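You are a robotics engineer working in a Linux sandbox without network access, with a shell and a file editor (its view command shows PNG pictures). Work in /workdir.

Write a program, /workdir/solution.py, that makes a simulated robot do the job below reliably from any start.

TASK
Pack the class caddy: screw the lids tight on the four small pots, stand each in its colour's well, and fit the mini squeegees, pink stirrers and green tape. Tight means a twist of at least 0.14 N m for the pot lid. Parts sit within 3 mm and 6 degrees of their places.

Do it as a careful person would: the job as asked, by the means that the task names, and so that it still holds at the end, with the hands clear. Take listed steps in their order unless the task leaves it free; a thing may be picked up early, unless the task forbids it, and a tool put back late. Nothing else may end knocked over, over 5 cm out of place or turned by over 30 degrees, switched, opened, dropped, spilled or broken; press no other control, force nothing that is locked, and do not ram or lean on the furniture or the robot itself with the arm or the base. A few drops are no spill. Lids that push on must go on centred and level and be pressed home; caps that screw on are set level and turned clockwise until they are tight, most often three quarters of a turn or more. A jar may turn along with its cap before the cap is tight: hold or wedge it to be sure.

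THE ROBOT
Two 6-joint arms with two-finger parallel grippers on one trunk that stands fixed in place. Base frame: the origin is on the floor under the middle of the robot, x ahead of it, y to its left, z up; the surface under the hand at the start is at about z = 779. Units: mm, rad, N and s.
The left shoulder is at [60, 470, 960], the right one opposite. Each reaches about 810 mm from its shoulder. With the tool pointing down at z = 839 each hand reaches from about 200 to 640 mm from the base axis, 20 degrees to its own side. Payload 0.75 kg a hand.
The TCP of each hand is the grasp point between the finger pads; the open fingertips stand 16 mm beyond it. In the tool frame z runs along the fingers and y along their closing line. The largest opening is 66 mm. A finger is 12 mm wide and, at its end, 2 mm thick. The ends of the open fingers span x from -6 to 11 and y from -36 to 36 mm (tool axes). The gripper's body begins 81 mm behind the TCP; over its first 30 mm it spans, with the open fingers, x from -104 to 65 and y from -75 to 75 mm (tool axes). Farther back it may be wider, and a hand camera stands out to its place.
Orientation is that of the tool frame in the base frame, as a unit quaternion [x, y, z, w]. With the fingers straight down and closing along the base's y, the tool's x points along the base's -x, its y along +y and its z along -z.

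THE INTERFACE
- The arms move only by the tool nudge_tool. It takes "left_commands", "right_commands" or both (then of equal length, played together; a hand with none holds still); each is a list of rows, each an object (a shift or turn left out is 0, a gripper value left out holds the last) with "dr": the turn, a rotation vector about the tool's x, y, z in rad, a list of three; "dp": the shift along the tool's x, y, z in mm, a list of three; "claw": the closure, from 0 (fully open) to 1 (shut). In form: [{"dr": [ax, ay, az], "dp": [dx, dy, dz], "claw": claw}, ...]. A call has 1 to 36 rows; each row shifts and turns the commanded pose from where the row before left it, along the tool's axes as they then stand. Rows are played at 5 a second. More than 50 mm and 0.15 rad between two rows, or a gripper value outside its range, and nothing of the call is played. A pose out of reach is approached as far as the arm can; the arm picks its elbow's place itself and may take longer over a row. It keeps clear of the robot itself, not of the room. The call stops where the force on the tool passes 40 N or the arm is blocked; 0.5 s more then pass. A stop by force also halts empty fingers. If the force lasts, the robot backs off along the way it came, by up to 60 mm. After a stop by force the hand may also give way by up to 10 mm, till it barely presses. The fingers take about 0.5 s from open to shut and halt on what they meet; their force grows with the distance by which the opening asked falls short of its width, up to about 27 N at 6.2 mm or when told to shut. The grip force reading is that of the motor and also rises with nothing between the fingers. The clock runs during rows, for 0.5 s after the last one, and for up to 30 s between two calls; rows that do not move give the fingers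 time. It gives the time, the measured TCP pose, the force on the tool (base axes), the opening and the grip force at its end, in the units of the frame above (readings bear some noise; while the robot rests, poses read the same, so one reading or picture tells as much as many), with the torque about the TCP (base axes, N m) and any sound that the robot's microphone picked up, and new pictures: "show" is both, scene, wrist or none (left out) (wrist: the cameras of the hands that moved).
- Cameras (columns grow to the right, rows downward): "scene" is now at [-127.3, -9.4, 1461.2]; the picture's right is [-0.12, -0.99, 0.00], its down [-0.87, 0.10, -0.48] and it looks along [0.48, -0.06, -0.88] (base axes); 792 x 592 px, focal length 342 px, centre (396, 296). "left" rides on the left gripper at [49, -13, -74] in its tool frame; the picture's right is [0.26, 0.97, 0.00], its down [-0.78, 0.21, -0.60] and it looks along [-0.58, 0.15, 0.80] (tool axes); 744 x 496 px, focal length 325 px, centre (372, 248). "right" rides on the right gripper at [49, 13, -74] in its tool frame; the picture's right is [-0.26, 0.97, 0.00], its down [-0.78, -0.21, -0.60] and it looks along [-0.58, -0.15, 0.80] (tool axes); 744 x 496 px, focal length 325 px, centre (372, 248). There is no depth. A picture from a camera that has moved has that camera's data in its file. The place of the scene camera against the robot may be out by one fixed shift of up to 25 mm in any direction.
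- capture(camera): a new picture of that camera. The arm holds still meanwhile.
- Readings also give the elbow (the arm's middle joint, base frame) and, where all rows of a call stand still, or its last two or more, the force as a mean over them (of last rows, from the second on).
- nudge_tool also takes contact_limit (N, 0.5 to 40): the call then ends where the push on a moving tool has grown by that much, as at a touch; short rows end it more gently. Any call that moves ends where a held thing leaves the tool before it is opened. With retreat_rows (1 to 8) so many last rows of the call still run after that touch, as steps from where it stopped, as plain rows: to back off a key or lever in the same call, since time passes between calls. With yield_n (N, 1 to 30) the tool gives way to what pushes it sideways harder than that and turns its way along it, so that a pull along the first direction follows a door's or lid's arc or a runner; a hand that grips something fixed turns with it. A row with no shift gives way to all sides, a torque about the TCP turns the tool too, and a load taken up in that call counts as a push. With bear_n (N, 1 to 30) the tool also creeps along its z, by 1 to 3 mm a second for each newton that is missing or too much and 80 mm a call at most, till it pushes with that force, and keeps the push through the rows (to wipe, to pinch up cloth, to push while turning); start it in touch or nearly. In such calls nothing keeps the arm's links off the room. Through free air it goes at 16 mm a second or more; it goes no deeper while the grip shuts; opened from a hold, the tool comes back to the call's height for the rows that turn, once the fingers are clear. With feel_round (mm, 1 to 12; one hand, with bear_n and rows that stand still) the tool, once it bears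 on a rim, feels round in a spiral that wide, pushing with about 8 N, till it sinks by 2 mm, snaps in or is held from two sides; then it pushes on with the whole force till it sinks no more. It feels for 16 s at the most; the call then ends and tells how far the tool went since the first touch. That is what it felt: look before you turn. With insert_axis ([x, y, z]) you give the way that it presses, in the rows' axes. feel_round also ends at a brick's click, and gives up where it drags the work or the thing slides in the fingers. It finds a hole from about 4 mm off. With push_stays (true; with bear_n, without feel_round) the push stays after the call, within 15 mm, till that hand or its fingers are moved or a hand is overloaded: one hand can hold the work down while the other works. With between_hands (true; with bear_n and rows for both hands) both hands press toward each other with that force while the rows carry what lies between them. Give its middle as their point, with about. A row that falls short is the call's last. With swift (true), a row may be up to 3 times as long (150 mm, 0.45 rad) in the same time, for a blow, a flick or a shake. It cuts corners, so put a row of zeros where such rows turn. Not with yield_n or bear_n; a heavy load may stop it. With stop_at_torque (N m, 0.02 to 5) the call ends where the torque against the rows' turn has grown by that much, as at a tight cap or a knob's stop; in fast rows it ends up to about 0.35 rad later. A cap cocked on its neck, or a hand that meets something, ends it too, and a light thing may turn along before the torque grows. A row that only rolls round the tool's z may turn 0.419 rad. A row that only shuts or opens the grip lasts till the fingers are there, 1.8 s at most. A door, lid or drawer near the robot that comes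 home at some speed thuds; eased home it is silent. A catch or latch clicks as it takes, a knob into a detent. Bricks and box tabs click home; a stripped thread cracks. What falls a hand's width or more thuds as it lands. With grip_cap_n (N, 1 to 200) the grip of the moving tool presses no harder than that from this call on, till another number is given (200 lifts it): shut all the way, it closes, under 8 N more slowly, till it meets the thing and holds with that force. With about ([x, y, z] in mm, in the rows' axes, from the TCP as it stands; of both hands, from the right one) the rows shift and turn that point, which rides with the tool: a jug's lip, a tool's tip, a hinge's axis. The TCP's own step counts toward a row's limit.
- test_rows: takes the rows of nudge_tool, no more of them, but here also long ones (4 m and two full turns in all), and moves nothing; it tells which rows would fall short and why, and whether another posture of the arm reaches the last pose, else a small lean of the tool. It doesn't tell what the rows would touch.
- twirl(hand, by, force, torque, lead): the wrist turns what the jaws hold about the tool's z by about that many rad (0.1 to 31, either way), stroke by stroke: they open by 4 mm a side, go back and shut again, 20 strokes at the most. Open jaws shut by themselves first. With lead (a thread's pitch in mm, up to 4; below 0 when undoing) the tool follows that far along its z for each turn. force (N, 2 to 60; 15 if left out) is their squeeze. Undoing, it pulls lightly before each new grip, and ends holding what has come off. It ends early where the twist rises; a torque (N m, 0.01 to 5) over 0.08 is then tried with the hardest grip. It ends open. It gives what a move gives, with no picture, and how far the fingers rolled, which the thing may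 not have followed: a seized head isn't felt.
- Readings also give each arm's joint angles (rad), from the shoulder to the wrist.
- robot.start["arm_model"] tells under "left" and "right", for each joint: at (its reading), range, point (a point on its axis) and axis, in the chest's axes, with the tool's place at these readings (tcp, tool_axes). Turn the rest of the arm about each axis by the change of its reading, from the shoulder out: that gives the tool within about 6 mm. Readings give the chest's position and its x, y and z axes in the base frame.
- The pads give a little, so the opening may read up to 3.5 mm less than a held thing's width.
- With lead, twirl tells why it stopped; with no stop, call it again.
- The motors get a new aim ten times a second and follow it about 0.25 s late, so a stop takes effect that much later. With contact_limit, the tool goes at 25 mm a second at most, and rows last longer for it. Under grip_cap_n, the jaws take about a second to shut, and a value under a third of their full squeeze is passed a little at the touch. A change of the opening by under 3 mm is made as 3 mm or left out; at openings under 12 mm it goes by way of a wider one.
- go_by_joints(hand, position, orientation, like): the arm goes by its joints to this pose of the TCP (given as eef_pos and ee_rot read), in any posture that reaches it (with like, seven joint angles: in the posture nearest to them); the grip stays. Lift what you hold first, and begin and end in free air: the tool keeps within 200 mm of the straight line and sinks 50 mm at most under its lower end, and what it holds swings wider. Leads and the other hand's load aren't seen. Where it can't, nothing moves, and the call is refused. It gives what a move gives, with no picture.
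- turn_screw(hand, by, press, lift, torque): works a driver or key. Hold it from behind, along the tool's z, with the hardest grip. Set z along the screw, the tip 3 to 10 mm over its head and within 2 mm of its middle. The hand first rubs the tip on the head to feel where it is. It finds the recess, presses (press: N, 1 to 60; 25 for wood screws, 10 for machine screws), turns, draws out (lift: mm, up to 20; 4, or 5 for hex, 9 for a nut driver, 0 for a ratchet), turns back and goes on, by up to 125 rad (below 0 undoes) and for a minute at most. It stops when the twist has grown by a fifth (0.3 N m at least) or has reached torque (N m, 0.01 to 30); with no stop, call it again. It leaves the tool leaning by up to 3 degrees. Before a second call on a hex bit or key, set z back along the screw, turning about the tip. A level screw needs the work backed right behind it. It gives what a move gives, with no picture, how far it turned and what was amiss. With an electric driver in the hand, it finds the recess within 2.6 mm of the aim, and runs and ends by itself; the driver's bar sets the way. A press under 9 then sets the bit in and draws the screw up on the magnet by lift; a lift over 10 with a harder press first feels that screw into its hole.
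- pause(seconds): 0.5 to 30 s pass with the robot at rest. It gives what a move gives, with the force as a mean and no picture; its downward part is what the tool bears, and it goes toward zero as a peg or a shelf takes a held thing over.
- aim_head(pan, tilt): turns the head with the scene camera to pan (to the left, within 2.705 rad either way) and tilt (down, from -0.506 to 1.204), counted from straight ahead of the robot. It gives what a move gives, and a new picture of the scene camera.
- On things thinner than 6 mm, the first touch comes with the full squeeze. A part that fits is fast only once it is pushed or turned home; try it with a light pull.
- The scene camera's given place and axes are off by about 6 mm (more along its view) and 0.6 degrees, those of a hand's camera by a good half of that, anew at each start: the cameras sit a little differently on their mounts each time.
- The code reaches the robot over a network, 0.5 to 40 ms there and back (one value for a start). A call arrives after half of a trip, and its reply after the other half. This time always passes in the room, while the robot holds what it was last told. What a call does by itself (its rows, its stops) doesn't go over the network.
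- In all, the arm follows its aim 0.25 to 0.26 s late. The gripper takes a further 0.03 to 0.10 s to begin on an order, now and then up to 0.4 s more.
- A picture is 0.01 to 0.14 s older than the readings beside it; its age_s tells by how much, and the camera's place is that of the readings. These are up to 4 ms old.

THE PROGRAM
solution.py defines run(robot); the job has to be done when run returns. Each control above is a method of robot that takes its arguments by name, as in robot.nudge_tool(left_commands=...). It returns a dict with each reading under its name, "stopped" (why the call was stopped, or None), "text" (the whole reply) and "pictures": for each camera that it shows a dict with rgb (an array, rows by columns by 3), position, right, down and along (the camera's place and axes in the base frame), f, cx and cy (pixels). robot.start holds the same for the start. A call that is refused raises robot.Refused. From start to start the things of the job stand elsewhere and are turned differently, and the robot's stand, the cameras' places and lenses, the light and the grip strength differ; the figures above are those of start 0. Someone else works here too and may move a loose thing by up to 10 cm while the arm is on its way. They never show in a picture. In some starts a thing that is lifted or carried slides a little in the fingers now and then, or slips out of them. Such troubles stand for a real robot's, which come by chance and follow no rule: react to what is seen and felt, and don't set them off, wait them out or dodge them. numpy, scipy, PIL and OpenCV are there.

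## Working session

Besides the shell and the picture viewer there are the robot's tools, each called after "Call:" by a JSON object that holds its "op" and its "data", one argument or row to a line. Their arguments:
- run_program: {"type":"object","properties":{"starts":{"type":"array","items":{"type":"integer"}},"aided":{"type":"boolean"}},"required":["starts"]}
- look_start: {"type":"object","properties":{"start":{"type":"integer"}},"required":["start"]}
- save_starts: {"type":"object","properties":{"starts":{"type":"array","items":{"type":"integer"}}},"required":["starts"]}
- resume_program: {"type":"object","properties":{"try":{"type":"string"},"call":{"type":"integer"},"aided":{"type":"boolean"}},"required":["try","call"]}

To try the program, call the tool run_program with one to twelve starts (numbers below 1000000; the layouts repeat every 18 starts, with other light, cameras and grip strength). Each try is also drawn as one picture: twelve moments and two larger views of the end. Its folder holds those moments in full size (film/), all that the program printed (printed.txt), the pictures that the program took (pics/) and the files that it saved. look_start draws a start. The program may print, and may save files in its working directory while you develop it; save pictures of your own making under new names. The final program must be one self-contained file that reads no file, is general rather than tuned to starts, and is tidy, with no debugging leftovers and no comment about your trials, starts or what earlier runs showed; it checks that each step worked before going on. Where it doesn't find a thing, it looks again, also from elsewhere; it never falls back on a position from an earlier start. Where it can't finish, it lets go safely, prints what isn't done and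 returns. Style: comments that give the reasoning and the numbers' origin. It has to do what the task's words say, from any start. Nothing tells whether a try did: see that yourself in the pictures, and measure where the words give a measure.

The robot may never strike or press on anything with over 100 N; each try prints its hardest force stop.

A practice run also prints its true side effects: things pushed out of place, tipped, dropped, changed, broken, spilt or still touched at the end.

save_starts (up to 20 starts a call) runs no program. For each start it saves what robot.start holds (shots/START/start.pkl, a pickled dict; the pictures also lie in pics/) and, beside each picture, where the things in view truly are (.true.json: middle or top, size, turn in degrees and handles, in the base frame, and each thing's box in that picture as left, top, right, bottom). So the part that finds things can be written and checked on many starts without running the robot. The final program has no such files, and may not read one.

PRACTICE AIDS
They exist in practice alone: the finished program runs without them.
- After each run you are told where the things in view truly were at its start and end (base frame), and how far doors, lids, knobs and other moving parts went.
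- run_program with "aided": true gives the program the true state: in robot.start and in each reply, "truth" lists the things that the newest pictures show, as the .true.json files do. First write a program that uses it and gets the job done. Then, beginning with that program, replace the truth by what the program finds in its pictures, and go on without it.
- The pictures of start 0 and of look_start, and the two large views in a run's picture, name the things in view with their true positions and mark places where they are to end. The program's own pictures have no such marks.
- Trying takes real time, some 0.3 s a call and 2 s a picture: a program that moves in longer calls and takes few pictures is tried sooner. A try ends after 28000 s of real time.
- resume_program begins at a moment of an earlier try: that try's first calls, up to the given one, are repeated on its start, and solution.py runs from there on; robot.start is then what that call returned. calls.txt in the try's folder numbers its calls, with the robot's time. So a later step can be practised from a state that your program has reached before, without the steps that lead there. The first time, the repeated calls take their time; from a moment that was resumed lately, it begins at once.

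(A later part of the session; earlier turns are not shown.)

```bash
cd /workdir; cat dev/src/k_hands.py dev/src/l_pack.py
```

```text
# ---------------------------------------------------------------------------------------------
# Handling things
# ---------------------------------------------------------------------------------------------

# How far a thing may be from where it is expected, as a step in its own axes.
SPREAD_UPRIGHT = [10, 10, 0.7, 0.005, 0.005, 0.01]
SPREAD_IN_HOLDER = [10, 10, 0.7, 0.06, 0.02, 0.06]
SPREAD_LYING = [10, 0.7, 10, 0.01, 0.3, 0.01]
SPREAD_HELD = [0.4, 0.7, 2.5, 0.1, 0.012, 0.012]  # the pads leave it three ways to slide
GOOD_FIT = 0.4  # the share of an outline that must lie on edges; labels and glare take the rest


def best_fit(view, thing, tries, spread, floor=0.0):
    """Fit a thing, beginning at the best of many poses; None if it is not there."""
    tries = tries[worth_matching(view, thing, tries)] if len(tries) > 1000 else tries
    if not len(tries):
        return None
    fit = fit_thing(view, thing, tries[np.argmax(match(view, thing, tries, floor))], spread, floor=floor)
    return fit if fit.support > GOOD_FIT and match(view, thing, fit.pose[None], floor)[0] > 0.15 else None


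class Hands:
    def __init__(self, world):
        self.world = world

    def sight(self, view, thing):
        """Find a standing thing in a close view, to a part of a mm, and tell how it stands."""
        shape, pose, eye = thing.shape, thing.pose, origin(view.camera)
        view = view.without(other for other in self.world.standing(but=[thing])
                            if length(origin(other.pose) - eye) < length(origin(pose) - eye))
        nearby, middle = grid((-24, 24), (-24, 24), 3), shape.points.mean(0)
        if thing.slot is not None or thing.seat is not None:
            guesses = [(combine(nearby, pose @ turn(Z, np.array([-0.15, 0, 0.15]))), SPREAD_IN_HOLDER, thing.floor())]
        else:
            there = nearby @ shift(*carry(pose, middle[None])[0, :2]) @ turn(Z, yaw_of(pose))
            lying = spins(24) @ shift(*-carry(shape.lying, middle[None])[0, :2]) @ shape.lying
            same_way = np.abs(yaw_of(lying)) < np.pi / 2
            guesses = [(combine(there, lying[way]), SPREAD_LYING, 0.0) for way in (same_way, ~same_way)]
            if shape.is_round:
                # Seen from nearly above, a pot's glossy side mirrors the table, and its foot is lost.
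                floors = [0.0] + [TABLE + 5] * (thing.kind == "pot")
                guesses += [(there @ shape.upright, SPREAD_UPRIGHT, floor) for floor in floors]
        seen = thing if thing.seat is None else thing.clearest()
        fits = [fit for guess in guesses if (fit := best_fit(view, seen, *guess))]
        if not fits:
            thing.false_leads.append(pose)
            thing.pose = thing.seat = None
            raise Setback(f"the {thing.name} is not where it was seen")
        found = max(fits, key=lambda fit: fit.support - 0.1 * (shape.is_round and tilt_of(fit.pose) > 1)).pose
        if thing.slot is not None:  # the block and the other parts in it go along
            self.world.set_block(shift(*origin(found - self.world.block @ thing.slot)[:2]) @ self.world.block)
        thing.pose = found

    def check_hold(self, arm):
        if not arm.holds(arm.load.shape):
            raise Setback(f"the {arm.load.name} is not in the {arm.side} hand")

    def sight_load(self, view, arm, floor=0.0):
        """Measure how the thing sits in the fingers, since it may have slid."""
        thing, seen = arm.load, arm.load.clearest()
        self.check_hold(arm)
        guess = arm.pose @ thing.grasp
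        # A long thing's sides fit at any lean, and only its foot tells, so several leans are tried.
        fit = max((fit_thing(view, seen, guess, SPREAD_HELD, guess @ turn(X, lean), floor)
                   for lean in (0, -0.08, 0.08, -0.16, 0.16)), key=lambda each: each.count)
        if fit.support < 0.75:
            slides = turn(Y, np.pi / 2) @ grid((-12, 12), (-12, 12), 2) @ turn(Y, -np.pi / 2)
            tries = guess @ combine(slides, turn(X, np.linspace(-0.6, 0.6, 25)))
            slid = best_fit(view, seen, tries, SPREAD_HELD, floor)
            fit = slid if slid and slid.support > (0.75 if fit.support > GOOD_FIT else GOOD_FIT) else fit
        if fit.support > GOOD_FIT:
            if seen is not thing:  # the rest of it is now known well enough to find its edges
                fit = fit_thing(view, thing, fit.pose, SPREAD_HELD, floor=floor, spans=(3, 2, 2))
            thing.grasp = inverse(arm.pose) @ fit.pose
        view.hide(thing.shape.points, arm.pose @ thing.grasp)

    def pick(self, arm, thing, tool):
        """Grip a thing and lift it clear. False if it stands otherwise than the plan has it."""
        world, planned = self.world, thing.pose
        world.park(world.other(arm))
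        arm.grip(opening_for(thing))
        world.travel(arm, arm.solve(tool @ shift(z=-LOOK_BACK)))
        self.sight(hand_view(arm), thing)
        change = step_between(planned, thing.pose)
        if length(change[:3]) > 8 or length(change[3:]) > 0.15:
            return False
        # The tool takes over the thing's place and heading; a tilt of the fit is mostly error.
        tool = thing.pose @ inverse(planned) @ tool
        tool = clear_of(tool, max(TABLE, thing.shape.foot(thing.pose)) - 0.01)
        if np.ptp(carry(thing.pose, thing.shape.points)[:, Z]) < 5:  # so flat that the tips must touch down
            tool = shift(z=-TIP_GAP - 1) @ tool
        arm.slide(tool @ shift(z=-18))
        arm.settle(tool, 1.5)
        if step_between(arm.pose, tool)[Z] > 3.5:
            raise Setback(f"the fingers met something on their way to the {thing.name}")
        arm.grip(thing.shape.width - 5 if thing is world.tape else 0)  # the tape's card core may give
        grasp = inverse(arm.pose) @ thing.pose
        square = shift(grasp[X, 3], 0, grasp[Z, 3]) @ turn(Y, lean_of(grasp)) @ UPRIGHT
        if not arm.holds(thing.shape):
            raise Setback(f"the {arm.side} hand missed the {thing.name}")
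        rise = 15 + BLOCK_DEPTH * (thing.slot is not None or thing.seat is not None)
        arm.load, thing.grasp, thing.slot, thing.seat = thing, square, None, None
        arm.slide(shift(z=rise) @ arm.pose)
        self.check_hold(arm)
        thing.false_leads = []
        return True

    def let_go(self, arm):
        thing = arm.load
        arm.relax()
        thing.pose = arm.pose @ thing.grasp
        arm.grip(thing.shape.width + RELEASE)
        arm.load = thing.grasp = None
        arm.slide(arm.pose @ shift(z=-LOOK_BACK))

    def put_down(self, arm, pose):
        thing, world = arm.load, self.world
        world.travel(arm, arm.solve(shift(z=20) @ pose @ inverse(thing.grasp)))
        self.sight_load(hand_view(arm), arm)
        tool = clear_of(pose @ inverse(thing.grasp), TABLE)
        arm.slide(shift(z=5) @ tool)
        arm.settle(shift(z=-1) @ tool, (4, 4, 2))
        self.let_go(arm)
        thing.pose = shift(*(origin(thing.pose) - origin(pose))[:2]) @ pose

    def set_aside(self, arm):
        """Put what a hand holds down at a free place nearby."""
        thing = arm.load
        places, tolls = free_places(self.world, thing)
        tolls += apart(places, arm.pose) / 100
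        self.put_down(arm, Leg(self.world, thing, places[np.argmin(tolls)], TABLE, any_grip, rest=True).pose)

    def back_off(self, arm):
        """After a setback, get a hand clear of what it was working on."""
        arm.play([{}])  # for a fresh reading of the fingers
        thing = arm.load
        if thing is not None and not arm.holds(thing.shape):
            thing.pose = shift(*origin(arm.pose)[:2]) @ thing.shape.lying  # where to search first
            arm.load = thing.grasp = None
        if not is_parked(arm):
            with suppress(Setback):  # a hand that is far out in free air has no room to, and no need
                if arm.load is None:
                    arm.grip(arm.width + RELEASE)
                    arm.slide(arm.pose @ shift(z=-LOOK_BACK))
                else:
                    arm.slide(shift(z=LIFT) @ arm.pose)
        arm.agree_on_aim()

    def easiest(self, things, goal, level, preference):
        """Of things that are alike, the one that is easiest to take to the goal."""
        costs, trouble = {}, Setback(f"no {things[0].name} is in sight")
        for thing in things:
            if thing.grasp is not None:
                return thing
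            if thing.pose is not None:
                try:
                    costs[thing] = Leg(self.world, thing, goal, level, preference).cost
                except Setback as setback:  # hemmed in for now
                    trouble = setback
        if not costs:
            raise trouble
        return min(costs, key=costs.get)

    def bring(self, thing, goal, level, preference):
        """Get a thing into a hand that can take it to the goal. Gives the last leg of its way."""
        for arm in self.world.arms:
            if arm.load not in (None, thing):
                self.set_aside(arm)
        for _ in range(12):
            leg = Leg(self.world, thing, goal, level, preference)
            if thing.grasp is None:
                self.pick(leg.arm, thing, leg.pick)
            elif leg.is_last:
                return leg
            else:
                self.put_down(leg.arm, leg.pose)
        raise Setback(f"the {thing.name} would not sit right in a hand")


# ---------------------------------------------------------------------------------------------
# Fitting things into the caddy
# ---------------------------------------------------------------------------------------------

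def foot_in_sight(shape, arm, grasp):
    """A thin part whose foot leans away from the camera is hidden by its own head, and one that
    leans too far the other way points out of the picture."""
    lean = lean_of(grasp)
    return (25.0 * (lean < -0.2) + 8.0 * ((shape.grip_height + 8) * np.sin(lean) > 43)) * (not shape.is_round)


def nearness(seat):
    """Weights for the caddy's marks. Those near a seat count most, so that what is wrong with the
    arm's calibration is the same for the seat and for the thing above it."""
    return PAINTED * (0.2 + 1 / (1 + np.square(length(MARKS[:, :2] - origin(seat)[:2]) / 25)))


def sight_caddy(view, world, seat):
    """Place the caddy as this view has it; False if it is not there."""
    view = view.without(world.standing())
    start = best_caddy_pose(view, world.caddy @ grid((-8, 8), (-8, 8), 1))
    fit = fit_caddy(view, world.caddy, [4, 4, 0.8, 0.004, 0.004, 0.02], start, (5, 4, 3, 2, 2), nearness(seat))
    if fit.support < GOOD_FIT or fit.count < 10:
        say('  caddy fit',fit.support,fit.count)
        return False
    world.set_caddy(fit.pose)
    return True


class Puller:
    """The back row of a caddy that stands far off is hard or impossible to reach over the pots.
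    It is then first drawn nearer, by the wall between its middle wells."""

    PULL = 36.0  # leaves a margin to the 5 cm by which a thing may end out of place
    WALL = shift(*np.mean(list(WELLS.values()), 0))

    def __init__(self, world):
        self.world, self.done = world, False

    def with_caddy(self, pose):
        world = copy.copy(self.world)
        world.caddy = pose
        return world

    def hardest_seat(self, caddy):
        """The cost of the hardest place to fill, were the caddy to stand there."""
        world, costs = self.world, []
        boxes = FURNITURE + self.with_caddy(caddy).holders()
        boxes += [box for pot in world.pots for box in SHUT_POT.boxes(caddy @ pot.seats[0])]
        for thing in world.squeegees[0], world.stirrers[0], world.tape:
            shape = thing.shape
            for seat in thing.seats:
                tools = clear_of((caddy @ seat @ shape.alike)[:, None] @ inverse(GRASPS), CADDY_TOP)
                costs.append(best_grip(world, tools, shape.width + RELEASE, boxes, CADDY_TOP,
                                       foot_in_sight(shape, None, GRASPS))[0])
                boxes += shape.boxes(caddy @ seat)
        say('  seats',np.array(costs))
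        return max(costs)

    def run(self):
        world = self.world
        pulls = shift(y=-np.arange(0, self.PULL + 1, 4))
        room = self.with_caddy(None).room(Thing("caddy", CADDY), world.caddy @ pulls)
        pull = pulls[np.flatnonzero(room > min(room[0] - 1, 8))[-1]]
        self.done = self.hardest_seat(world.caddy) <= self.hardest_seat(world.caddy @ pull) + RELAY_COST
        if self.done:
            return
        tools = clear_of((world.caddy @ self.WALL @ spins(2))[:, None] @ inverse(GRASPS), CADDY_TOP)
        _, arm, tool = best_grip(world, tools, 30, world.obstacles(), CADDY_TOP)
        tool = inverse(world.caddy) @ shift(z=-TIP_GAP - 10) @ tool  # the tips go 10 mm into the wells
        arm.grip(30)
        world.travel(arm, arm.solve(shift(z=LIFT) @ world.caddy @ tool @ shift(z=-LOOK_BACK / 2)))
        if not sight_caddy(hand_view(arm), world, self.WALL):
            raise Setback("the caddy is not where it was seen")
        arm.slide(shift(z=20) @ world.caddy @ tool)
        arm.settle(world.caddy @ tool, 2.5)
        arm.grip(0)
        if 9 < arm.width < 26:  # the wall is 13 mm thick at its thinnest
            self.done = True  # whatever comes of it, a second pull could take it too far
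            hold = inverse(world.caddy) @ arm.pose
            arm.settle(world.caddy @ pull @ hold, 3)
            arm.relax()
            world.set_caddy(arm.pose @ inverse(hold))
        arm.grip(30)
        arm.slide(shift(z=LIFT) @ arm.pose)
        if not self.done:
            raise Setback("the fingers missed the caddy")


def check_seat(hands, view, thing):
    """A thin part can lean by 8 degrees in its slot, more than the task allows. That shows as a
    shift of its head; 0.065 for each mm of height is about 4 degrees."""
    thing.packed = False
    hands.sight(view, thing)
    miss = step_between(hands.world.caddy @ thing.seat, thing.pose)
    thing.packed = length(miss[:3]) < max(3, 0.065 * thing.shape.grip_height)
    say('  seat',thing.name,miss,thing.packed)


class Fitting:
    """Takes a thing to its seat: by eye as far as that goes, and then by feel.
    Heights are those of the thing's foot over the mouth of its hole, or the top of its peg."""

    # A hole has about 0.75 mm of play, and the arm lands as far astray by chance, so it may take a
    # few pecks. They spread along y, the camera's line of sight, where the picture tells least.
    PECKS = (0, 0, -1.2, 1.2, 0, -2.2, 2.2, -1.2, 1.2, 0)

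    def __init__(self, hands, things, seat):
        world = hands.world
        self.hands, self.world, self.seat = hands, world, seat
        preference = partial(foot_in_sight, things[0].shape)
        self.thing = hands.easiest(things, world.caddy @ seat, CADDY_TOP, preference)
        leg = hands.bring(self.thing, world.caddy @ seat, CADDY_TOP, preference)
        self.arm = leg.arm
        self.depth = PEG_HEIGHT if self.thing is world.tape else HOLE_DEPTH
        self.foot = shift(z=-self.thing.shape.grip_height)
        self.mouth = inverse(world.caddy) @ leg.pose @ self.foot @ shift(z=self.depth)  # turned as the arm likes it
        # The hand looks from a height at which the hole shows: a thing that hangs straight hides it from low down.
        self.vantage = [0.0, 0.0, np.interp(abs(lean_of(self.thing.grasp)), (0.1, 0.4), (26, 14))]

    def tool_at(self, x, y, height):
        return self.world.caddy @ self.mouth @ shift(x, y, height) @ inverse(self.thing.grasp @ self.foot)

    def foot_place(self):
        return origin(inverse(self.world.caddy @ self.mouth) @ self.arm.pose @ self.thing.grasp @ self.foot)

    def best_vantage(self, view):
        """Where the hand has to stand for its camera to get the seat into the picture."""
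        world, arm = self.world, self.arm
        places = np.array(list(itertools.product((0, -18, 18), range(-45, 46, 15), (14, 26, 40))))
        tools, halfway = self.tool_at(*places.T), self.tool_at(*(places + [0, 0, 5]).T / 2)
        free = gaps(np.stack([tools, halfway]), world.balls(arm), world.obstacles()).min((0, -1)) > 3
        shows = view.shows(view.project(MARKS, arm.pose @ inverse(tools) @ world.caddy))
        scores = np.minimum(shows @ nearness(self.seat), 30) - length(places) / 10  # 30: two slots' worth
        return places[np.argmax(np.where(free & reached(arm.solve(tools)), scores, -np.inf))]

    def aim(self):
        for _ in range(2):
            self.world.travel(self.arm, self.arm.solve(self.tool_at(*self.vantage)))
            view = hand_view(self.arm)
            self.hands.sight_load(view, self.arm)
            if sight_caddy(view, self.world, self.seat):
                return
            self.vantage = self.best_vantage(view)
            say('  vantage',self.vantage)
        raise Setback("the caddy is not where it was seen")

    def goes_in(self, y):
        """One peck. On the rim, the 5 mm that the arm lacks make a push of some 8 N, which may swing
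        the thing round in the fingers; hence each peck has a look of its own."""
        self.aim()
        self.arm.slide(self.tool_at(0, y, 5))
        self.arm.slide(self.tool_at(0, y, -5.5))
        self.t.append(self.foot_place())
        return self.foot_place()[Z] < -3

    def goes_home(self, y):
        """The thing may give way in the fingers rather than go into the hole, so the picture decides."""
        grasp = self.thing.grasp
        for _ in range(2):
            self.arm.slide(self.tool_at(0, y, -self.depth - 2))
            self.hands.sight_load(hand_view(self.arm), self.arm, CADDY_TOP + 1.5)
            self.t+=['home', self.foot_place()]
            if self.foot_place()[Z] < -self.depth + 2.5:
                # With its foot hidden, only how far it has slid is seen better than before.
                self.thing.grasp = grasp @ shift(z=step_between(grasp, self.thing.grasp)[Z])
                return True
            if self.foot_place()[Z] > -3 or length(self.foot_place()[:2]) > 4:
                break
        return False

    def run(self):
        arm, thing = self.arm, self.thing
        self.t=[]
        for y in self.PECKS:
            if self.goes_in(y) and self.goes_home(y / 2):
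                break
            arm.slide(shift(z=8 - self.foot_place()[Z]) @ arm.pose)
        else:
            say(' ',*self.t,'lean %.2f'%lean_of(thing.grasp))
            self.hands.set_aside(arm)  # for a fresh grip
            raise Setback(f"the {thing.name} would not go into its place")
        say(' ',*self.t,'lean %.2f'%lean_of(thing.grasp))
        if not thing.shape.is_round:  # it stays as upright as it is let go
            arm.settle(self.tool_at(0, y / 2, -self.depth - 0.5), (1.2, 1, 4))
        say('  release',self.foot_place())
        thing.seat = self.seat
        self.hands.let_go(arm)
        thing.pose = self.world.caddy @ self.seat
        view = hand_view(arm)
        sight_caddy(view, self.world, self.seat)  # it may have been nudged
        check_seat(self.hands, view, thing)
        if not thing.packed:
            raise Setback(f"the {thing.name} does not sit right")
```

```bash
cd /workdir; cat dev/src/m_lids.py dev/src/n_job.py; cat dev/mk.sh; ls dev dev/exp; cat /tmp/ed.py; cat dev/state.py
```

```text
# ---------------------------------------------------------------------------------------------
# Screwing the lids on
# ---------------------------------------------------------------------------------------------

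LID_SET, LID_SEATED = 37.0, 33.0  # height of the lid's middle: set on the neck, and screwed down
STROKE = (-2.85, 2.85)  # of the wrist's roll; rising is clockwise, seen from above
PRESS = 7.0  # N, keeps the lid in its thread
TWIST = 0.28  # N m; twice what the task asks, as the reading of it is rough
FIRM_TWIST = 0.19  # still safely tight, if it is read several times running
SEAL = 0.5  # N m for each rad that a seated lid is turned on


def bearing(arm, poses):
    return np.arctan2(*(origin(poses) - arm.shoulder).T[[Y, X]])


def wound_back(arm, places, grasp):
    """The tool, straight down and with its wrist rolled back, that holds a round thing at a place."""
    grasp = shift(*origin(grasp)) @ UPRIGHT
    places = shift(*origin(places).T) @ turn(Z, bearing(arm, places) + np.pi / 2)
    roll = np.nan_to_num(arm.solve(places @ inverse(grasp))[..., ROLL])
    return places @ turn(Z, roll - STROKE[0]) @ inverse(grasp)


def level_grip_by(twister):
    return lambda arm, grasp: 0.0 if arm is twister and abs(lean_of(grasp)) < 0.1 else np.inf


def over(pot, height):
    return pot.pose @ shift(z=height - pot.shape.grip_height)


class Lidder:
    """One hand sets the lid and runs it down. On the table the pot begins to turn along before
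    the lid is tight, so it is then lifted by the lid and the other hand holds it for the rest."""

    def __init__(self, hands):
        self.hands, self.world = hands, hands.world

    def twisting_cost(self, arm, pot, places):
        """The cost of turning a lid all the way round, with the fingers straight down."""
        tools = shift(*origin(places)[:, :2].T, TABLE + LID_SEATED + 11) @ turn(Z, bearing(arm, places)) @ DOWN
        costs = strain(arm, np.stack([tools, shift(z=LOOK_BACK) @ tools]))
        boxes = self.world.obstacles(but=[pot])
        for i in np.flatnonzero(costs < np.inf):
            costs[i] += crowding(arm, (tools[i] @ spins(16))[:, None], 56, boxes)[0]
        return costs

    def prepare(self, pot):
        """See that the pot stands where an arm can twist its lid, and give that arm."""
        world, hands = self.world, self.hands
        for _ in range(3):
            costs = [self.twisting_cost(arm, pot, pot.pose[None])[0] for arm in world.arms]
            if min(costs) < RELAY_COST / 2 and tilt_of(pot.pose) < 0.3:
                return world.arms[np.argmin(costs)]
            places, tolls = free_places(world, pot)
            tolls += apart(places, pot.pose) / 100
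            tolls += np.min([self.twisting_cost(arm, pot, places) for arm in world.arms], 0)
            leg = hands.bring(pot, places[np.argmin(tolls)], TABLE, any_grip)
            hands.put_down(leg.arm, leg.pose)
        raise Setback(f"there is no room to turn a lid on the {pot.name}")

    def set_lid(self, arm, pot):
        world, hands = self.world, self.hands

        def tool_at(height):
            return wound_back(arm, over(pot, height), lid.grasp)

        lid = hands.easiest(world.lids, over(pot, LID_SET), TABLE, level_grip_by(arm))
        for _ in range(4):
            hands.bring(lid, over(pot, LID_SET), TABLE, level_grip_by(arm))
            # From straight above the lid would hide the pot, so the hand stands back from it.
            asides = shift(z=np.arange(0, 80, 10)) @ tool_at(LID_SET + 18) @ shift(x=-42)
            free = gaps(asides, world.balls(arm), world.obstacles()).min(-1) > 8
            world.travel(arm, arm.solve(asides[np.argmax(free)]))
            view, planned = hand_view(arm), pot.pose
            hands.sight_load(view, arm)
            hands.sight(view, pot)
            if apart(planned, pot.pose) > 15 or tilt_of(pot.pose) > 0.3:
                raise Setback(f"the {pot.name} has been moved")
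            world.travel(arm, arm.solve(tool_at(LID_SET + 16)))
            for _ in range(3):
                arm.slide(tool_at(LID_SET + 9))
                arm.slide(tool_at(LID_SET - 3))
                say('  set',origin(inverse(over(pot,LID_SET))@arm.pose@lid.grasp),'grasp',origin(lid.grasp),'%.2f'%lean_of(lid.grasp))
                if (arm.pose @ lid.grasp)[Z, 3] < over(pot, LID_SET + 2.5)[Z, 3]:  # on the rim it is 5 mm higher
                    return lid
            arm.slide(shift(z=9) @ arm.pose)
        raise Setback(f"the lid would not go onto the {pot.name}")

    @staticmethod
    def roll(arm, angle, press=0.0):
        """Roll the wrist alone, while the other joints keep their place and press along the tool."""
        torques = arm.jacobian(arm.q)[Z] * press / 1000
        aim = arm.q + arm.lead(arm.q, np.tanh(2 * torques)) + torques / STIFFNESS
        arm.send([aim, np.r_[aim[:ROLL], angle]])

    def wind_back(self, arm):
        """Let go of the lid, roll back for another stroke and grip it again."""
        arm.relax()
        arm.grip(56)
        self.roll(arm, STROKE[0])
        arm.grip(0)
        self.hands.check_hold(arm)

    def run_down(self, arm):
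        """Two strokes make 1.8 turns, and a lid is seated after about 1.2. The pot may be lifted
        by it once it has gone half of the way down."""
        before = arm.pose[Z, 3]
        self.roll(arm, STROKE[1], PRESS)
        for _ in range(3):
            self.wind_back(arm)
            self.roll(arm, STROKE[1], PRESS)
            say('  sank %.1f'%(before-arm.pose[Z,3]))
            if before - arm.pose[Z, 3] > (LID_SET - LID_SEATED) / 2:
                break
        arm.relax()

    def meeting(self, arm, pot):
        """The nearest and lowest place where the other hand can grip the pot from the side:
        the pot's place, and that hand's pose as seen from there."""
        world, holder = self.world, self.world.other(arm)
        heights = TABLE + SHUT_POT.grip_height + np.arange(70, 200, 20)
        places = combine(grid((250, 600), (-250, 250), 50), shift(z=heights))
        places = places[world.over_table(carry(places, circle(25, 0, 8)))]  # in case it slips
        twists = wound_back(arm, places, pot.grasp)
        costs = strain(arm, twists[None] @ turn(Z, -STROKE[0]))
        costs += apart(places, arm.pose) / 150 + (origin(places)[:, Z] - TABLE) / 40
        # The holder's fingers lie level, its camera below, its pads well under the lid's fingertips.
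        headings = turn(Z, bearing(holder, places)[:, None] + np.linspace(-1.2, 1.2, 9))
        holds = shift(z=9 - SHUT_POT.grip_height) @ headings @ turn(Y, np.pi / 2) @ shift(z=-4)
        ways = places[:, None] @ holds @ shift(z=np.array([0, -35, -70]))[:, None, None]
        costs = costs[:, None] + strain(holder, ways)
        for place, heading in zip(*np.unravel_index(np.argsort(costs, None), costs.shape)):
            if costs[place, heading] == np.inf:
                break
            way, twister = ways[:, place, heading], world.arm_boxes(arm, arm.solve(twists[place]))
            if (gaps(way, hand_balls(OPEN), world.obstacles()).min() > 15 and gaps(way, BODY_BALLS, twister).min() > 15
                    and gaps(twists[place] @ spins(8), world.balls(arm), world.obstacles()).min() > 15):
                return places[place], holds[place, heading]
        raise Setback("the hands have no room to meet")

    def twist_by(self, arm, angle):
        """Roll on, and give the wrist's torque: the mean of its reading and of what its lag says."""
        if arm.q[ROLL] + angle > STROKE[1]:
            self.wind_back(arm)
        self.roll(arm, arm.q[ROLL] + angle)
        reading = -np.dot(arm.reply[arm.side + "_ft_torque"], arm.pose[:3, Z])
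        return (reading + (arm.aim_q[ROLL] - arm.q[ROLL]) * STIFFNESS[ROLL]) / 2

    def twist_tight(self, arm, pot, friction):
        twists = [0.0]
        # A weak grip may slip a little short of TWIST, and the lid would then walk out of the fingers.
        while twists[-1] < TWIST and min(twists[-4:]) < FIRM_TWIST:
            if len(twists) > 50:
                raise Setback(f"the lid of the {pot.name} does not get tight")
            twists.append(self.twist_by(arm, np.clip(0.7 * (TWIST - twists[-1]) / SEAL, 0.1, 0.3)) - friction)
        say('  twists',np.array(twists[1:]),'friction %.2f'%friction)
        arm.relax()

    def tighten(self, arm, pot):
        world, holder = self.world, self.world.other(arm)
        place, hold = self.meeting(arm, pot)
        arm.slide(shift(z=15) @ arm.pose)
        world.travel(arm, arm.solve(wound_back(arm, place, pot.grasp)))
        self.hands.sight_load(hand_view(arm), arm)
        arm.slide(wound_back(arm, place, pot.grasp))
        friction = np.mean([self.twist_by(arm, 0.1) for _ in range(3)])  # the wrist's own, as it turns freely
        hold = shift(*origin(arm.pose @ pot.grasp)) @ hold
        holder.grip(OPEN)
        world.travel(holder, holder.solve(hold @ shift(z=-70)))
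        holder.slide(hold @ shift(z=-35))
        holder.settle(hold, 1.8)
        holder.grip(0)
        if not holder.holds(OPEN_POT):
            if holder.width < 5 and arm.holds(LID):  # there is nothing under the lid
                arm.load = Thing("lid", LID)
                arm.load.pose, arm.load.grasp = over(pot, LID_SET), pot.grasp
                world.lids.append(arm.load)
                pot.reshape(OPEN_POT)
                pot.grasp = None
            raise Setback(f"the {holder.side} hand missed the {pot.name}")
        self.twist_tight(arm, pot, friction)
        pot.tight = True
        holder.grip(OPEN)
        holder.slide(holder.pose @ shift(z=-70))
        world.park(holder)

    def shut(self, pot):
        world, hands = self.world, self.hands
        if pot.pose is None:
            raise Setback(f"the {pot.name} is not in sight")
        arm = self.prepare(pot)
        if pot.shape is OPEN_POT:
            lid = self.set_lid(arm, pot)
            world.lids.remove(lid)
            pot.reshape(SHUT_POT)
            arm.load, pot.grasp = pot, lid.grasp
            self.run_down(arm)
        else:
            hands.bring(pot, pot.pose, TABLE, level_grip_by(arm))
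        self.tighten(arm, pot)
        hands.put_down(arm, Leg(world, pot, world.caddy @ pot.seats[0], CADDY_TOP, any_grip, rest=True).pose)


# ---------------------------------------------------------------------------------------------
# The job
# ---------------------------------------------------------------------------------------------

class Job:
    TRIES, ROUNDS = 5, 2

    def __init__(self, robot):
        self.world = World([Arm(robot, side) for side in ("left", "right")])
        self.survey = Survey(robot, self.world)
        self.hands = Hands(self.world)
        self.puller, self.lidder = Puller(self.world), Lidder(self.hands)
        self.setbacks = (Setback, robot.Refused)
        self.inspected = False

    def open_steps(self):
        """The steps that are not done, in the task's order: their names, and what to call."""
        world = self.world
        steps = [("bring the caddy within reach", self.puller.run)] * (not self.puller.done)
        steps += [(f"shut the {pot.name} for packing", partial(self.lidder.shut, pot)) for pot in world.pots if not pot.tight]
        for things in [[pot] for pot in world.pots if pot.tight] + [world.squeegees, world.stirrers, [world.tape]]:
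            steps += [(f"fit a {things[0].name} at {origin(seat)[X]:+.0f} mm", partial(self.pack, things, seat))
                      for seat in things[0].seats if not any(thing.packed and thing.seat is seat for thing in things)]
        return steps + [("inspect the caddy", self.inspect)] * (not self.inspected)

    def pack(self, things, seat):
        self.inspected = False
        there = [thing for thing in things if thing.seat is seat]
        Fitting(self.hands, there or [thing for thing in things if thing.seat is None], seat).run()

    def inspect(self):
        """Look at each half of the caddy from above, as fitting one thing may have jogged another."""
        world = self.world
        packed = [thing for thing in world.things if thing.packed]
        for side in -1, 1:
            middle = shift(side * CADDY_SIZE[X] / 4, 15)
            view = world.look_down_on(origin(world.caddy @ middle), world.arms, (200, 260))
            if not sight_caddy(view, world, middle):
                raise Setback("the caddy is not where it was seen")
            for thing in packed:
                if thing.seat is not None and side * origin(thing.seat)[X] > 0:
                    check_seat(self.hands, view, thing)
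        if not all(thing.packed for thing in packed):
            raise Setback("not everything sits right")
        self.inspected = True

    def attempt(self, name, *actions):
        """Do some actions. After a setback the hands back off, the empty one first, as it may
        be holding what the other one carries."""
        try:
            for action in actions:
                action()
            return True
        except self.setbacks as setback:
            print(f"{name}: {setback}")
            say('SETBACK',[f.name for f in traceback.extract_tb(setback.__traceback__)][2:])
        for arm in sorted(self.world.arms, key=lambda arm: arm.load is not None):
            try:
                self.hands.back_off(arm)
            except self.setbacks as setback:
                print(f"backing off: {setback}")
        return False

    def work(self):
        failures = Counter()
        for allowed in self.TRIES * np.arange(1, self.ROUNDS + 1):
            while steps := [step for step in self.open_steps() if failures[step[0]] < allowed]:
                name, action = steps[0]
                say(name)
                failures[name] += not self.attempt(name, self.survey.update, action)

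    def clear_hands(self):
        for arm in self.world.arms:
            if arm.load is not None:
                self.hands.set_aside(arm)
            self.world.park(arm)

    def run(self):
        for arm in self.world.arms:
            arm.agree_on_aim()
        if any(self.attempt("find the caddy", self.survey.begin) for _ in range(self.TRIES)):
            self.work()
        any(self.attempt("clear the hands", self.clear_hands) for _ in range(self.TRIES))
        for name, _ in self.open_steps():
            print("Not done:", name)


def run(robot):
    Job(robot).run()
cd /workdir; cat dev/src/*.py dev/wrap.py "$@" > solution.py; python3 -c "import solution"
dev:
aims.py
data.py
exp
final.py
load.py
mk.sh
mont.py
multi.py
old
parts.py
plan_dry.py
plan_world.py
rel.py
sb.sh
see.py
shapefit.py
src
state.py
trace.py
wrap.py
zoom.py

dev/exp:
aim.py
band.py
collect.py
keep.py
one.py
pin.py
strip.py

def sub(f,a,b,n=1):
    p='/workdir/dev/src/'+f;s=open(p).read();assert a in s,(f,a);s=s.replace(a,b) if n==0 else s.replace(a,b,n);open(p,'w').write(s)
def between(f,a,b,new):
    p='/workdir/dev/src/'+f;s=open(p).read();i=s.index(a);j=s.index(b,i) if b else len(s);open(p,'w').write(s[:i]+new+s[j:])
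# rebuilds the program's world at a call of a logged run
__name__='x'
exec(open('/workdir/dev/see.py').read())
say=print
def world_at(L,i):
    r=L[i];w=World([arm_at(L,i,s) for s in('left','right')]);nxt=L[min(i+1,len(L)-1)]
    w.caddy,w.block=r['world']['caddy'],r['world']['block']
    n=sum(k=='lid' for k,*_ in r['world']['things']);w.lids=w.lids[:n]
    for t,(k,c,shut,pose,grasp,seat) in zip(w.things,r['world']['things']):
        if shut: t.shape,t.tones=SHUT_POT,[c,'lid']
        t.pose,t.grasp,t.seat=pose,grasp,seat
        if t.slot is not None and (pose is None or grasp is not None or apart(pose,w.block@t.slot)>8): t.slot=None
        if grasp is not None:
            a=min(w.arms,key=lambda a:abs(a.width-t.shape.width+1.2));a.load=t
    j=next(k for k,x in enumerate(L) if 'world' in x and x['world']['things'][0][3] is not None)
    if j<i-1:
        w0=world_at(L,j+0) if j!=i else w
        w.area=w0.area
    else: w.survey_area()
    return w
```

```bash
cd /workdir; cat dev/wrap.py; echo ------; cat dev/exp/one.py; echo -----; cat dev/see.py; echo ------; cat dev/rel.py; echo -----; cat dev/final.py; echo ----; cat dev/parts.py; echo; cat dev/sb.sh; ls runs | tail -20; df -h /workdir | tail -1
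```

```text
# ===== development only =====
import pickle, time as _time, traceback
np.set_printoptions(precision=2, suppress=True, linewidth=200)
import builtins
_notes=[]
def print(*a): _notes.append(' '.join(map(str,a)))
class Spy:
    def __init__(s,robot):
        s._r=robot; s.log=[]; s.start=robot.start; s.Refused=robot.Refused; s.world=None; s.notes=[]; s.last=robot.start
        s._add('start',{},robot.start)
    def _add(s,name,args,r):
        d={k:v for k,v in r.items() if k not in('pictures','text')}
        d['pictures']={c:{**{k:v for k,v in p.items() if k!='rgb'},'jpg':cv2.imencode('.png',p['rgb'],[cv2.IMWRITE_PNG_COMPRESSION,1])[1]} for c,p in r.get('pictures',{}).items()}
        d['more']=[l for l in r.get('text','').split('\n') if not l.startswith(('left_','right_','chest','head pan','time:','left joints','right joints'))]
        d['name']=name; d['args']={k:(len(v) if k.endswith('commands') else v) for k,v in args.items()}
        w=s.world
        if w is not None:
            d['arms']={a.side:dict(q=a.q.copy(),aim_q=a.aim_q.copy(),errors=a.errors.copy(),width=a.width) for a in w.arms}
            d['world']=dict(caddy=w.caddy,block=w.block,things=[(t.kind,t.colour,t.shape is SHUT_POT,t.pose,t.grasp,t.seat) for t in w.things])
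        d['stack']=[f.name for f in traceback.extract_stack()[:-2] if f.name not in('<module>','call')][-7:]
        s.log.append(d)
        if 'time' in r: s.last=r
        if r.get('stopped'): print('   !! call',len(s.log)-1,r['stopped'][:150])
        for l in d['more']:
            if 'thud' in l or 'crack' in l or 'sound' in l or 'click' in l: print('   !! call',len(s.log)-1,l[:150])
    def __getattr__(s,name):
        def call(**k):
            r=getattr(s._r,name)(**k); s._add(name,k,r); return r
        return call
SPY=None
_winit=World.__init__
def _w(self,arms): _winit(self,arms); SPY.world=self
World.__init__=_w
def truth(name,r=None): return [t for t in (r or SPY.last).get('truth',[]) if name in t['name']]
def say(*a): print('[%d %.0f]'%(len(SPY.log)-1,SPY.last['time']),*a)
_run=globals().get('run')
def run(robot):
    global SPY
    SPY=Spy(robot); t=_time.process_time()
    try: (globals().get('main') or _run)(SPY)
    finally:
        pickle.dump(SPY.log,open('log.pkl','wb')); say('end; cpu %.0f'%(_time.process_time()-t),'pictures',sum(len(d['pictures']) for d in SPY.log))
        open('notes.txt','w').write('\n'.join(_notes)+'\n'); builtins.print('setbacks',sum('SETBACK' in n for n in _notes),'not done',sum('Not done' in n for n in _notes))
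def fill_from_truth(w,T):
    P=lambda t,z:shift(t['centre'][0],t['centre'][1],z)@turn(Z,np.radians(t['yaw']))
    for kind,L in(('pot lid',w.lids),('squeegee',w.squeegees),('stirrer',w.stirrers),('tape',[w.tape])):
        for x,t in zip(L,[t for t in T if kind in t['name']]): x.pose=P(t,t['centre'][2]-t['size'][2]/2+x.shape.grip_height)
    for x in w.pots:
        for t in T:
            if x.colour+' paste' in t['name']: x.pose=P(t,TABLE+17)
    for t in T:
        if 'block' in t['name']: w.block=P(t,808)
------
def main(robot):
    j=Job(robot)
    for a in j.world.arms: a.agree_on_aim()
    j.survey.begin()
    o=j.open_steps
    j.open_steps=lambda:[s for s in o() if any(k in s[0] for k in ONLY)]
    j.work();j.clear_hands();j.survey.head_view()
-----
# usage: see.py run idx,idx|a-b [scale] [crop]
exec(open('/workdir/dev/data.py').read())
SH={'lid':LID,'tape':TAPE,'squeegee':SQUEEGEE,'stirrer':STIRRER}
def things_of(r):
    out=[]
    for k,c,shut,pose,grasp,seat in r['world']['things']:
        t=Thing(k,SH.get(k) or (SHUT_POT if shut else OPEN_POT),c);t.pose,t.grasp,t.seat=pose,grasp,seat
        if shut: t.tones=[c,'lid']
        out.append(t)
    return out
def see(L,idx,sc=1,crop=None,cols=4):
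    T=[]
    for i in idx:
        r=L[i];nxt=next((x for x in L[i+1:] if 'world' in x),r)
        if 'scene' in r['pictures']:
            img=pic(r,'scene')['rgb'][150:400,200:600];img=cv2.resize(img,(744,465),interpolation=cv2.INTER_CUBIC)
        else:
            a,v=view_at(L,i);img=v.rgb.copy()
            for t in things_of(nxt):
                if t.grasp is not None:
                    if abs(a.width-t.shape.width)<5: draw(img,v,t,a.pose@t.grasp)
                elif t.pose is not None and carry(inverse(v.camera)@t.pose,np.zeros((1,3)))[0,2]>40: draw(img,v,t,t.pose,t.floor(),(0,255,255))
            if nxt['world']['caddy'] is not None:
                px=v.project(MARKS,nxt['world']['caddy'])
                for p in px[v.shows(px)]: cv2.circle(img,(int(round(p[0])),int(round(p[1]))),0,(255,0,255),-1)
            if crop: img=img[crop[1]:crop[3],crop[0]:crop[2]].copy()
        cv2.putText(img,'%d %s'%(i,'.'.join(r['stack'][-3:-1])),(3,14),0,0.5,(255,255,255));T.append(img)
    montage(T,cols,sc=sc)
if __name__=='__main__':
    L=loadlog(sys.argv[1]);idx=[]
    for s in sys.argv[2].split(','):
        a,b=(s.split('-')*2)[:2];idx+=[i for i in range(int(a),min(int(b)+1,len(L))) if L[i]['pictures']]
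    sc=float(sys.argv[3]) if len(sys.argv)>3 else 0.6
    crop=eval(sys.argv[4]) if len(sys.argv)>4 else None
    w=(crop[2]-crop[0] if crop else 744)*sc
    see(L,idx,sc,crop,max(1,min(len(idx),int(1850//w))))
------
# rel.py RUNGLOB... : every release of a thin part in the caddy: state before, arm's jump, tilt after
exec(open('/workdir/dev/data.py').read())
def near(L,i,p):
    for j in range(i,-1,-1):
        if any('caddy' in t['name'] for t in L[j].get('truth',[])): C=true_caddy(L[j]['truth']);break
    ts=[t for t in L[i].get('truth',[]) if ('mini sq' in t['name'] or 'paddle' in t['name']) and length(np.array(t['centre'])[:2]-p[:2])<14]
    return (ts[0]['name'][:4],carry(inverse(C),np.array([ts[0]['centre']]))[0]-[0,38,0],ts[0]['tilt'],C) if ts else None
def releases(run):
    L=loadlog(run)
    for i,r in enumerate(L):
        st=r['stack']
        if 'let_go' in st and 'put_down' not in st and 'relax' in st or ('let_go' in st and 'put_down' not in st and 'let_go' not in L[i-1]['stack']):
            if 'let_go' in L[i-1]['stack']: continue
            s=next(k[:-9] for k in r['args'] if k.endswith('commands'));j=i
            while 'let_go' in L[j+1]['stack']: j+=1
            A=[arm_at(L,k,s) for k in(i-1,j-2,j-1)];held=[g for k,c,sh,p,g,se in r['world']['things'] if g is not None]
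            if not held: continue
            p=origin(A[0].pose@held[0]);b,m,a=near(L,i-1,p),near(L,j-2,p),near(L,j,p)
            if b and a and m:
                R=inverse(b[3])[:3,:3]
                yield run[-11:],i,s[0],b[0],lean_of(held[0]),m[1][1:],m[2],R@(origin(A[1].pose)-origin(A[0].pose)),R@(origin(A[2].pose)-origin(A[1].pose)),a[1][1],a[2]
if __name__=='__main__':
  rows=[x for g in sys.argv[1:] for run in sorted(glob.glob('/workdir/runs/'+g)) for x in releases(run)]
  for x in sorted(rows,key=lambda x:(x[3],x[-1])): print('%s %d %s %s lean %.2f before y %.1f z %.0f t%d'%(*x[:5],*x[5],x[6]),'relax',x[7].round(1),'open',x[8].round(1),'-> y %.1f t%d'%x[9:])
-----
# final.py runs : true end state in the caddy frame, from the log of an aided run
exec(open('/workdir/dev/data.py').read())
for run in sorted(sum([glob.glob('/workdir/runs/'+a) for a in sys.argv[1:]],[])):
    L=loadlog(run);T=[r for r in L if r['name']=='aim_head'][-1].get('truth')
    if not T: continue
    C=true_caddy(T);s=[]
    for t in T:
        c=carry(inverse(C),np.array([t['centre']]))[0]
        if any(k in t['name'] for k in('mini sq','paddle','green tape')): s.append('%s %.0f %.1f z%.0f t%d'%(t['name'][:4],c[0],c[1]-38,c[2],t['tilt']))
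    print(run[14:],' | '.join(sorted(s)))
----
# parts.py run a b : true place of thin parts in the caddy frame, call by call
exec(open('/workdir/dev/data.py').read())
L=loadlog(sys.argv[1]);last=None;C=None
for i in range(int(sys.argv[2]),min(int(sys.argv[3])+1,len(L))):
    r=L[i];T=r.get('truth',[])
    for j in range(i,-1,-1):
        if any('caddy' in t['name'] for t in L[j].get('truth',[])): C=true_caddy(L[j]['truth']);break
    s=''
    for t in sorted([t for t in T if 'mini sq' in t['name'] or 'paddle' in t['name']],key=lambda t:t['name']):
        c=carry(inverse(C),np.array([t['centre']]))[0]
        if abs(c[0])<135 and abs(c[1]-38)<40: s+=' | %s %.1f %.1f %.1f t%s'%(t['name'][:4],c[0],c[1]-38,c[2],t['tilt'])
    if s!=last or len(sys.argv)>4: print(i,'.'.join(r['stack'][-5:-2])[-28:],r['name'][:7],'C',origin(C)[:2],s)
    last=s

# setbacks of runs, briefly
for d in "$@"; do echo "== $d"; awk '/SETBACK/{print $1,prev,$4,$5,$6,$7,$8; next} /!!|Not done|backing/{print; next} {prev=$0}' runs/$d/notes.txt | cut -c1-190 | tr -d "'" | awk '{k=$0; sub(/^[^ ]* /,"",k); if(k==p){n++} else {if(n)print "      (x" n+1 ")"; n=0; print}; p=k} END{if(n)print "      (x" n+1 ")"}'; done
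030_start18
030_start19
030_start20
031_start18
031_start19
031_start22
032_start19
032_start22
032_start23
032_start24
033_start18
033_start19
033_start22
033_start23
034_start18
034_start19
034_start24
034_start27
034_start3
034_start8
/dev/vda        252G  6.8G   75G   9% /
```

```bash
cd /workdir; sh dev/sb.sh 034_start8 034_start24 034_start3 034_start27 034_start18 034_start19; grep -h "caddy fit" runs/034*/notes.txt | head -20; cat dev/data.py
```

```text
== 034_start8
[211 shut the yellow pot for packing: the left arm has no free way [tighten, travel]   
      (x5)
[480 fit a white pot at +30 mm: the white pot does not sit right [run]    
[653 fit a stirrer at +103 mm: the caddy is not where it was seen [run, goes_in, aim]  
      (x5)
[744 inspect the caddy: not everything sits right []    
[799 fit a squeegee at -45 mm: the squeegee does not sit right [run]    
[836 inspect the caddy: not everything sits right []    
      (x2)
[917 shut the yellow pot for packing: the left arm has no free way [tighten, travel]   
      (x5)
[987 fit a stirrer at +103 mm: no grip takes the stirrer to its place [__init__, easiest, easiest, __init__, best_route]
      (x5)
[1017 inspect the caddy: the blue pot is not where it was seen [check_seat, sight]   
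[1046 fit a blue pot at +90 mm: the blue pot is not where it was seen [__init__, bring, pick, sight] 
[1067 fit a blue pot at +90 mm: no grip takes the blue pot to its place [__init__, easiest, easiest, __init__, best_route]
      (x9)
Not done: shut the yellow pot for packing
Not done: fit a blue pot at +90 mm
Not done: fit a stirrer at +103 mm
== 034_start24
   !! call 95 stopped in row 6 (left hand): the held thing left the tool; the commanded pose is now the measured one
[95 shut the red pot for packing: stopped in row 6 (left hand): the held thing left the tool; the commanded pose is now the measured one [tighten, travel, follow, send, play]
[214 shut the white pot for packing: the lid is not where it was seen [set_lid, bring, pick, sight] 
[290 shut the blue pot for packing: the lid is not where it was seen [set_lid, bring, pick, sight] 
[552 fit a squeegee at -45 mm: the squeegee does not sit right [run]    
      (x2)
[672 fit a stirrer at +68 mm: the stirrer does not sit right [run]    
   !! call 712 stopped in row 1 (right hand): the held thing left the tool; the commanded pose is now the measured one
[712 fit a stirrer at +68 mm: stopped in row 1 (right hand): the held thing left the tool; the commanded pose is now the measured one [__init__, bring, pick, slide, follow,
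[757 fit a stirrer at +68 mm: the stirrer does not sit right [run]    
[865 fit a tape at +15 mm: the caddy is not where it was seen [run, goes_in, aim]  
      (x2)
[907 inspect the caddy: not everything sits right []    
== 034_start3
[99 shut the red pot for packing: the right arm has no free way [tighten, travel]   
      (x5)
[180 shut the yellow pot for packing: the left arm has no free way [prepare, put_down, travel]  
[251 shut the yellow pot for packing: the right arm has no free way [tighten, travel]   
      (x4)
[365 shut the white pot for packing: the right arm has no free way [tighten, travel]   
      (x5)
[452 shut the blue pot for packing: the left arm has no free way [prepare, put_down, travel]  
[518 shut the blue pot for packing: the right arm has no free way [tighten, travel]   
      (x4)
[650 fit a squeegee at -45 mm: the squeegee does not sit right [run]    
[755 inspect the caddy: not everything sits right []    
[806 shut the red pot for packing: the right arm has no free way [tighten, travel]   
      (x5)
[895 shut the yellow pot for packing: the right arm has no free way [tighten, travel]   
      (x5)
[989 shut the white pot for packing: the right arm has no free way [tighten, travel]   
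      (x5)
[1081 shut the blue pot for packing: the right arm has no free way [tighten, travel]   
      (x5)
Not done: shut the red pot for packing
Not done: shut the yellow pot for packing
Not done: shut the white pot for packing
Not done: shut the blue pot for packing
== 034_start27
[298 shut the blue pot for packing: the lid is not where it was seen [set_lid, bring, pick, sight] 
[627 fit a stirrer at +68 mm: the stirrer does not sit right [run]    
      (x2)
[813 fit a tape at +15 mm: the caddy is not where it was seen [run, goes_in, aim]  
      (x3)
[880 inspect the caddy: not everything sits right []    
[927 fit a squeegee at -45 mm: the squeegee does not sit right [run]    
== 034_start18
[274 shut the blue pot for packing: the right arm has no free way [tighten, travel]   
[391 fit a blue pot at +90 mm: the blue pot is not where it was seen [run, check_seat, sight]  
[416 fit a blue pot at +90 mm: the blue pot is not where it was seen [__init__, bring, pick, sight] 
      (x4)
[607 fit a squeegee at -45 mm: the squeegee does not sit right [run]    
[801 fit a blue pot at +90 mm: the blue pot is not where it was seen [__init__, bring, pick, sight] 
      (x5)
Not done: fit a blue pot at +90 mm
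== 034_start19
   !! call 447 stopped in row 4 (right hand): the held thing left the tool; the commanded pose is now the measured one
[447 fit a yellow pot at -30 mm: stopped in row 4 (right hand): the held thing left the tool; the commanded pose is now the measured one [run, goes_in, aim, travel, follow,
[553 fit a squeegee at -95 mm: the squeegee does not sit right [run]    
[726 1207]   caddy fit 0.0 0
[617 946]   caddy fit 0.0 0
[849 1228]   caddy fit 0.0 0
[863 1261]   caddy fit 0.17857142857142858 15
[865 1262]   caddy fit 0.2235294117647059 19
[875 1281]   caddy fit 0.1951219512195122 16
[877 1282]   caddy fit 0.1686746987951807 14
[934 1357]   caddy fit 0.0 0
[578 895]   caddy fit 0.0 0
[601 911]   caddy fit 0.5 9
[647 953]   caddy fit 0.0 0
[684 992]   caddy fit 0.5 9
[759 1053]   caddy fit 0.5 9
[772 1063]   caddy fit 0.0 0
[811 1108]   caddy fit 0.1875 12
[813 1109]   caddy fit 0.2037037037037037 11
[823 1129]   caddy fit 0.28 14
[825 1130]   caddy fit 0.34545454545454546 19
[851 1166]   caddy fit 0.25 14
[853 1167]   caddy fit 0.2037037037037037 11
exec(open('/workdir/dev/load.py').read())
RUNS=['016_start0','017_start1','017_start2','017_start3','017_start8']+['020_start%d'%i for i in range(104,111)]
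def true_things(T):
    out=[]
    for t in T:
        n=t['name']
        k=('lid',LID) if 'pot lid' in n else (n.split()[0],OPEN_POT) if 'paste pot' in n else ('squeegee',SQUEEGEE) if 'mini squeegee' in n else ('stirrer',STIRRER) if 'paddle' in n else ('tape',TAPE) if 'green tape' in n else None
        if k: out.append((k[0],k[1],shift(t['centre'][0],t['centre'][1],t['foot_top_z'][0]+k[1].grip_height)@turn(Z,np.radians(t['yaw']))))
    return out
def true_caddy(T):
    c=[t for t in T if 'caddy' in t['name']][0];return shift(*c['centre'][:2],801)@turn(Z,np.radians(c['yaw']))
def head_entry(L): return next(r for r in L if r['name']=='aim_head')
def mk(k,sh): return Thing('pot',sh,k) if k in COLOURS else Thing(k,sh)
def draw(img,view,thing,pose,floor=0,col=(0,255,0)):
    for _,px,n,sh in outline(view,thing,pose[None],96,floor):
        for p in px[0][sh[0]]: cv2.circle(img,(int(round(p[0])),int(round(p[1]))),0,col,-1)
```

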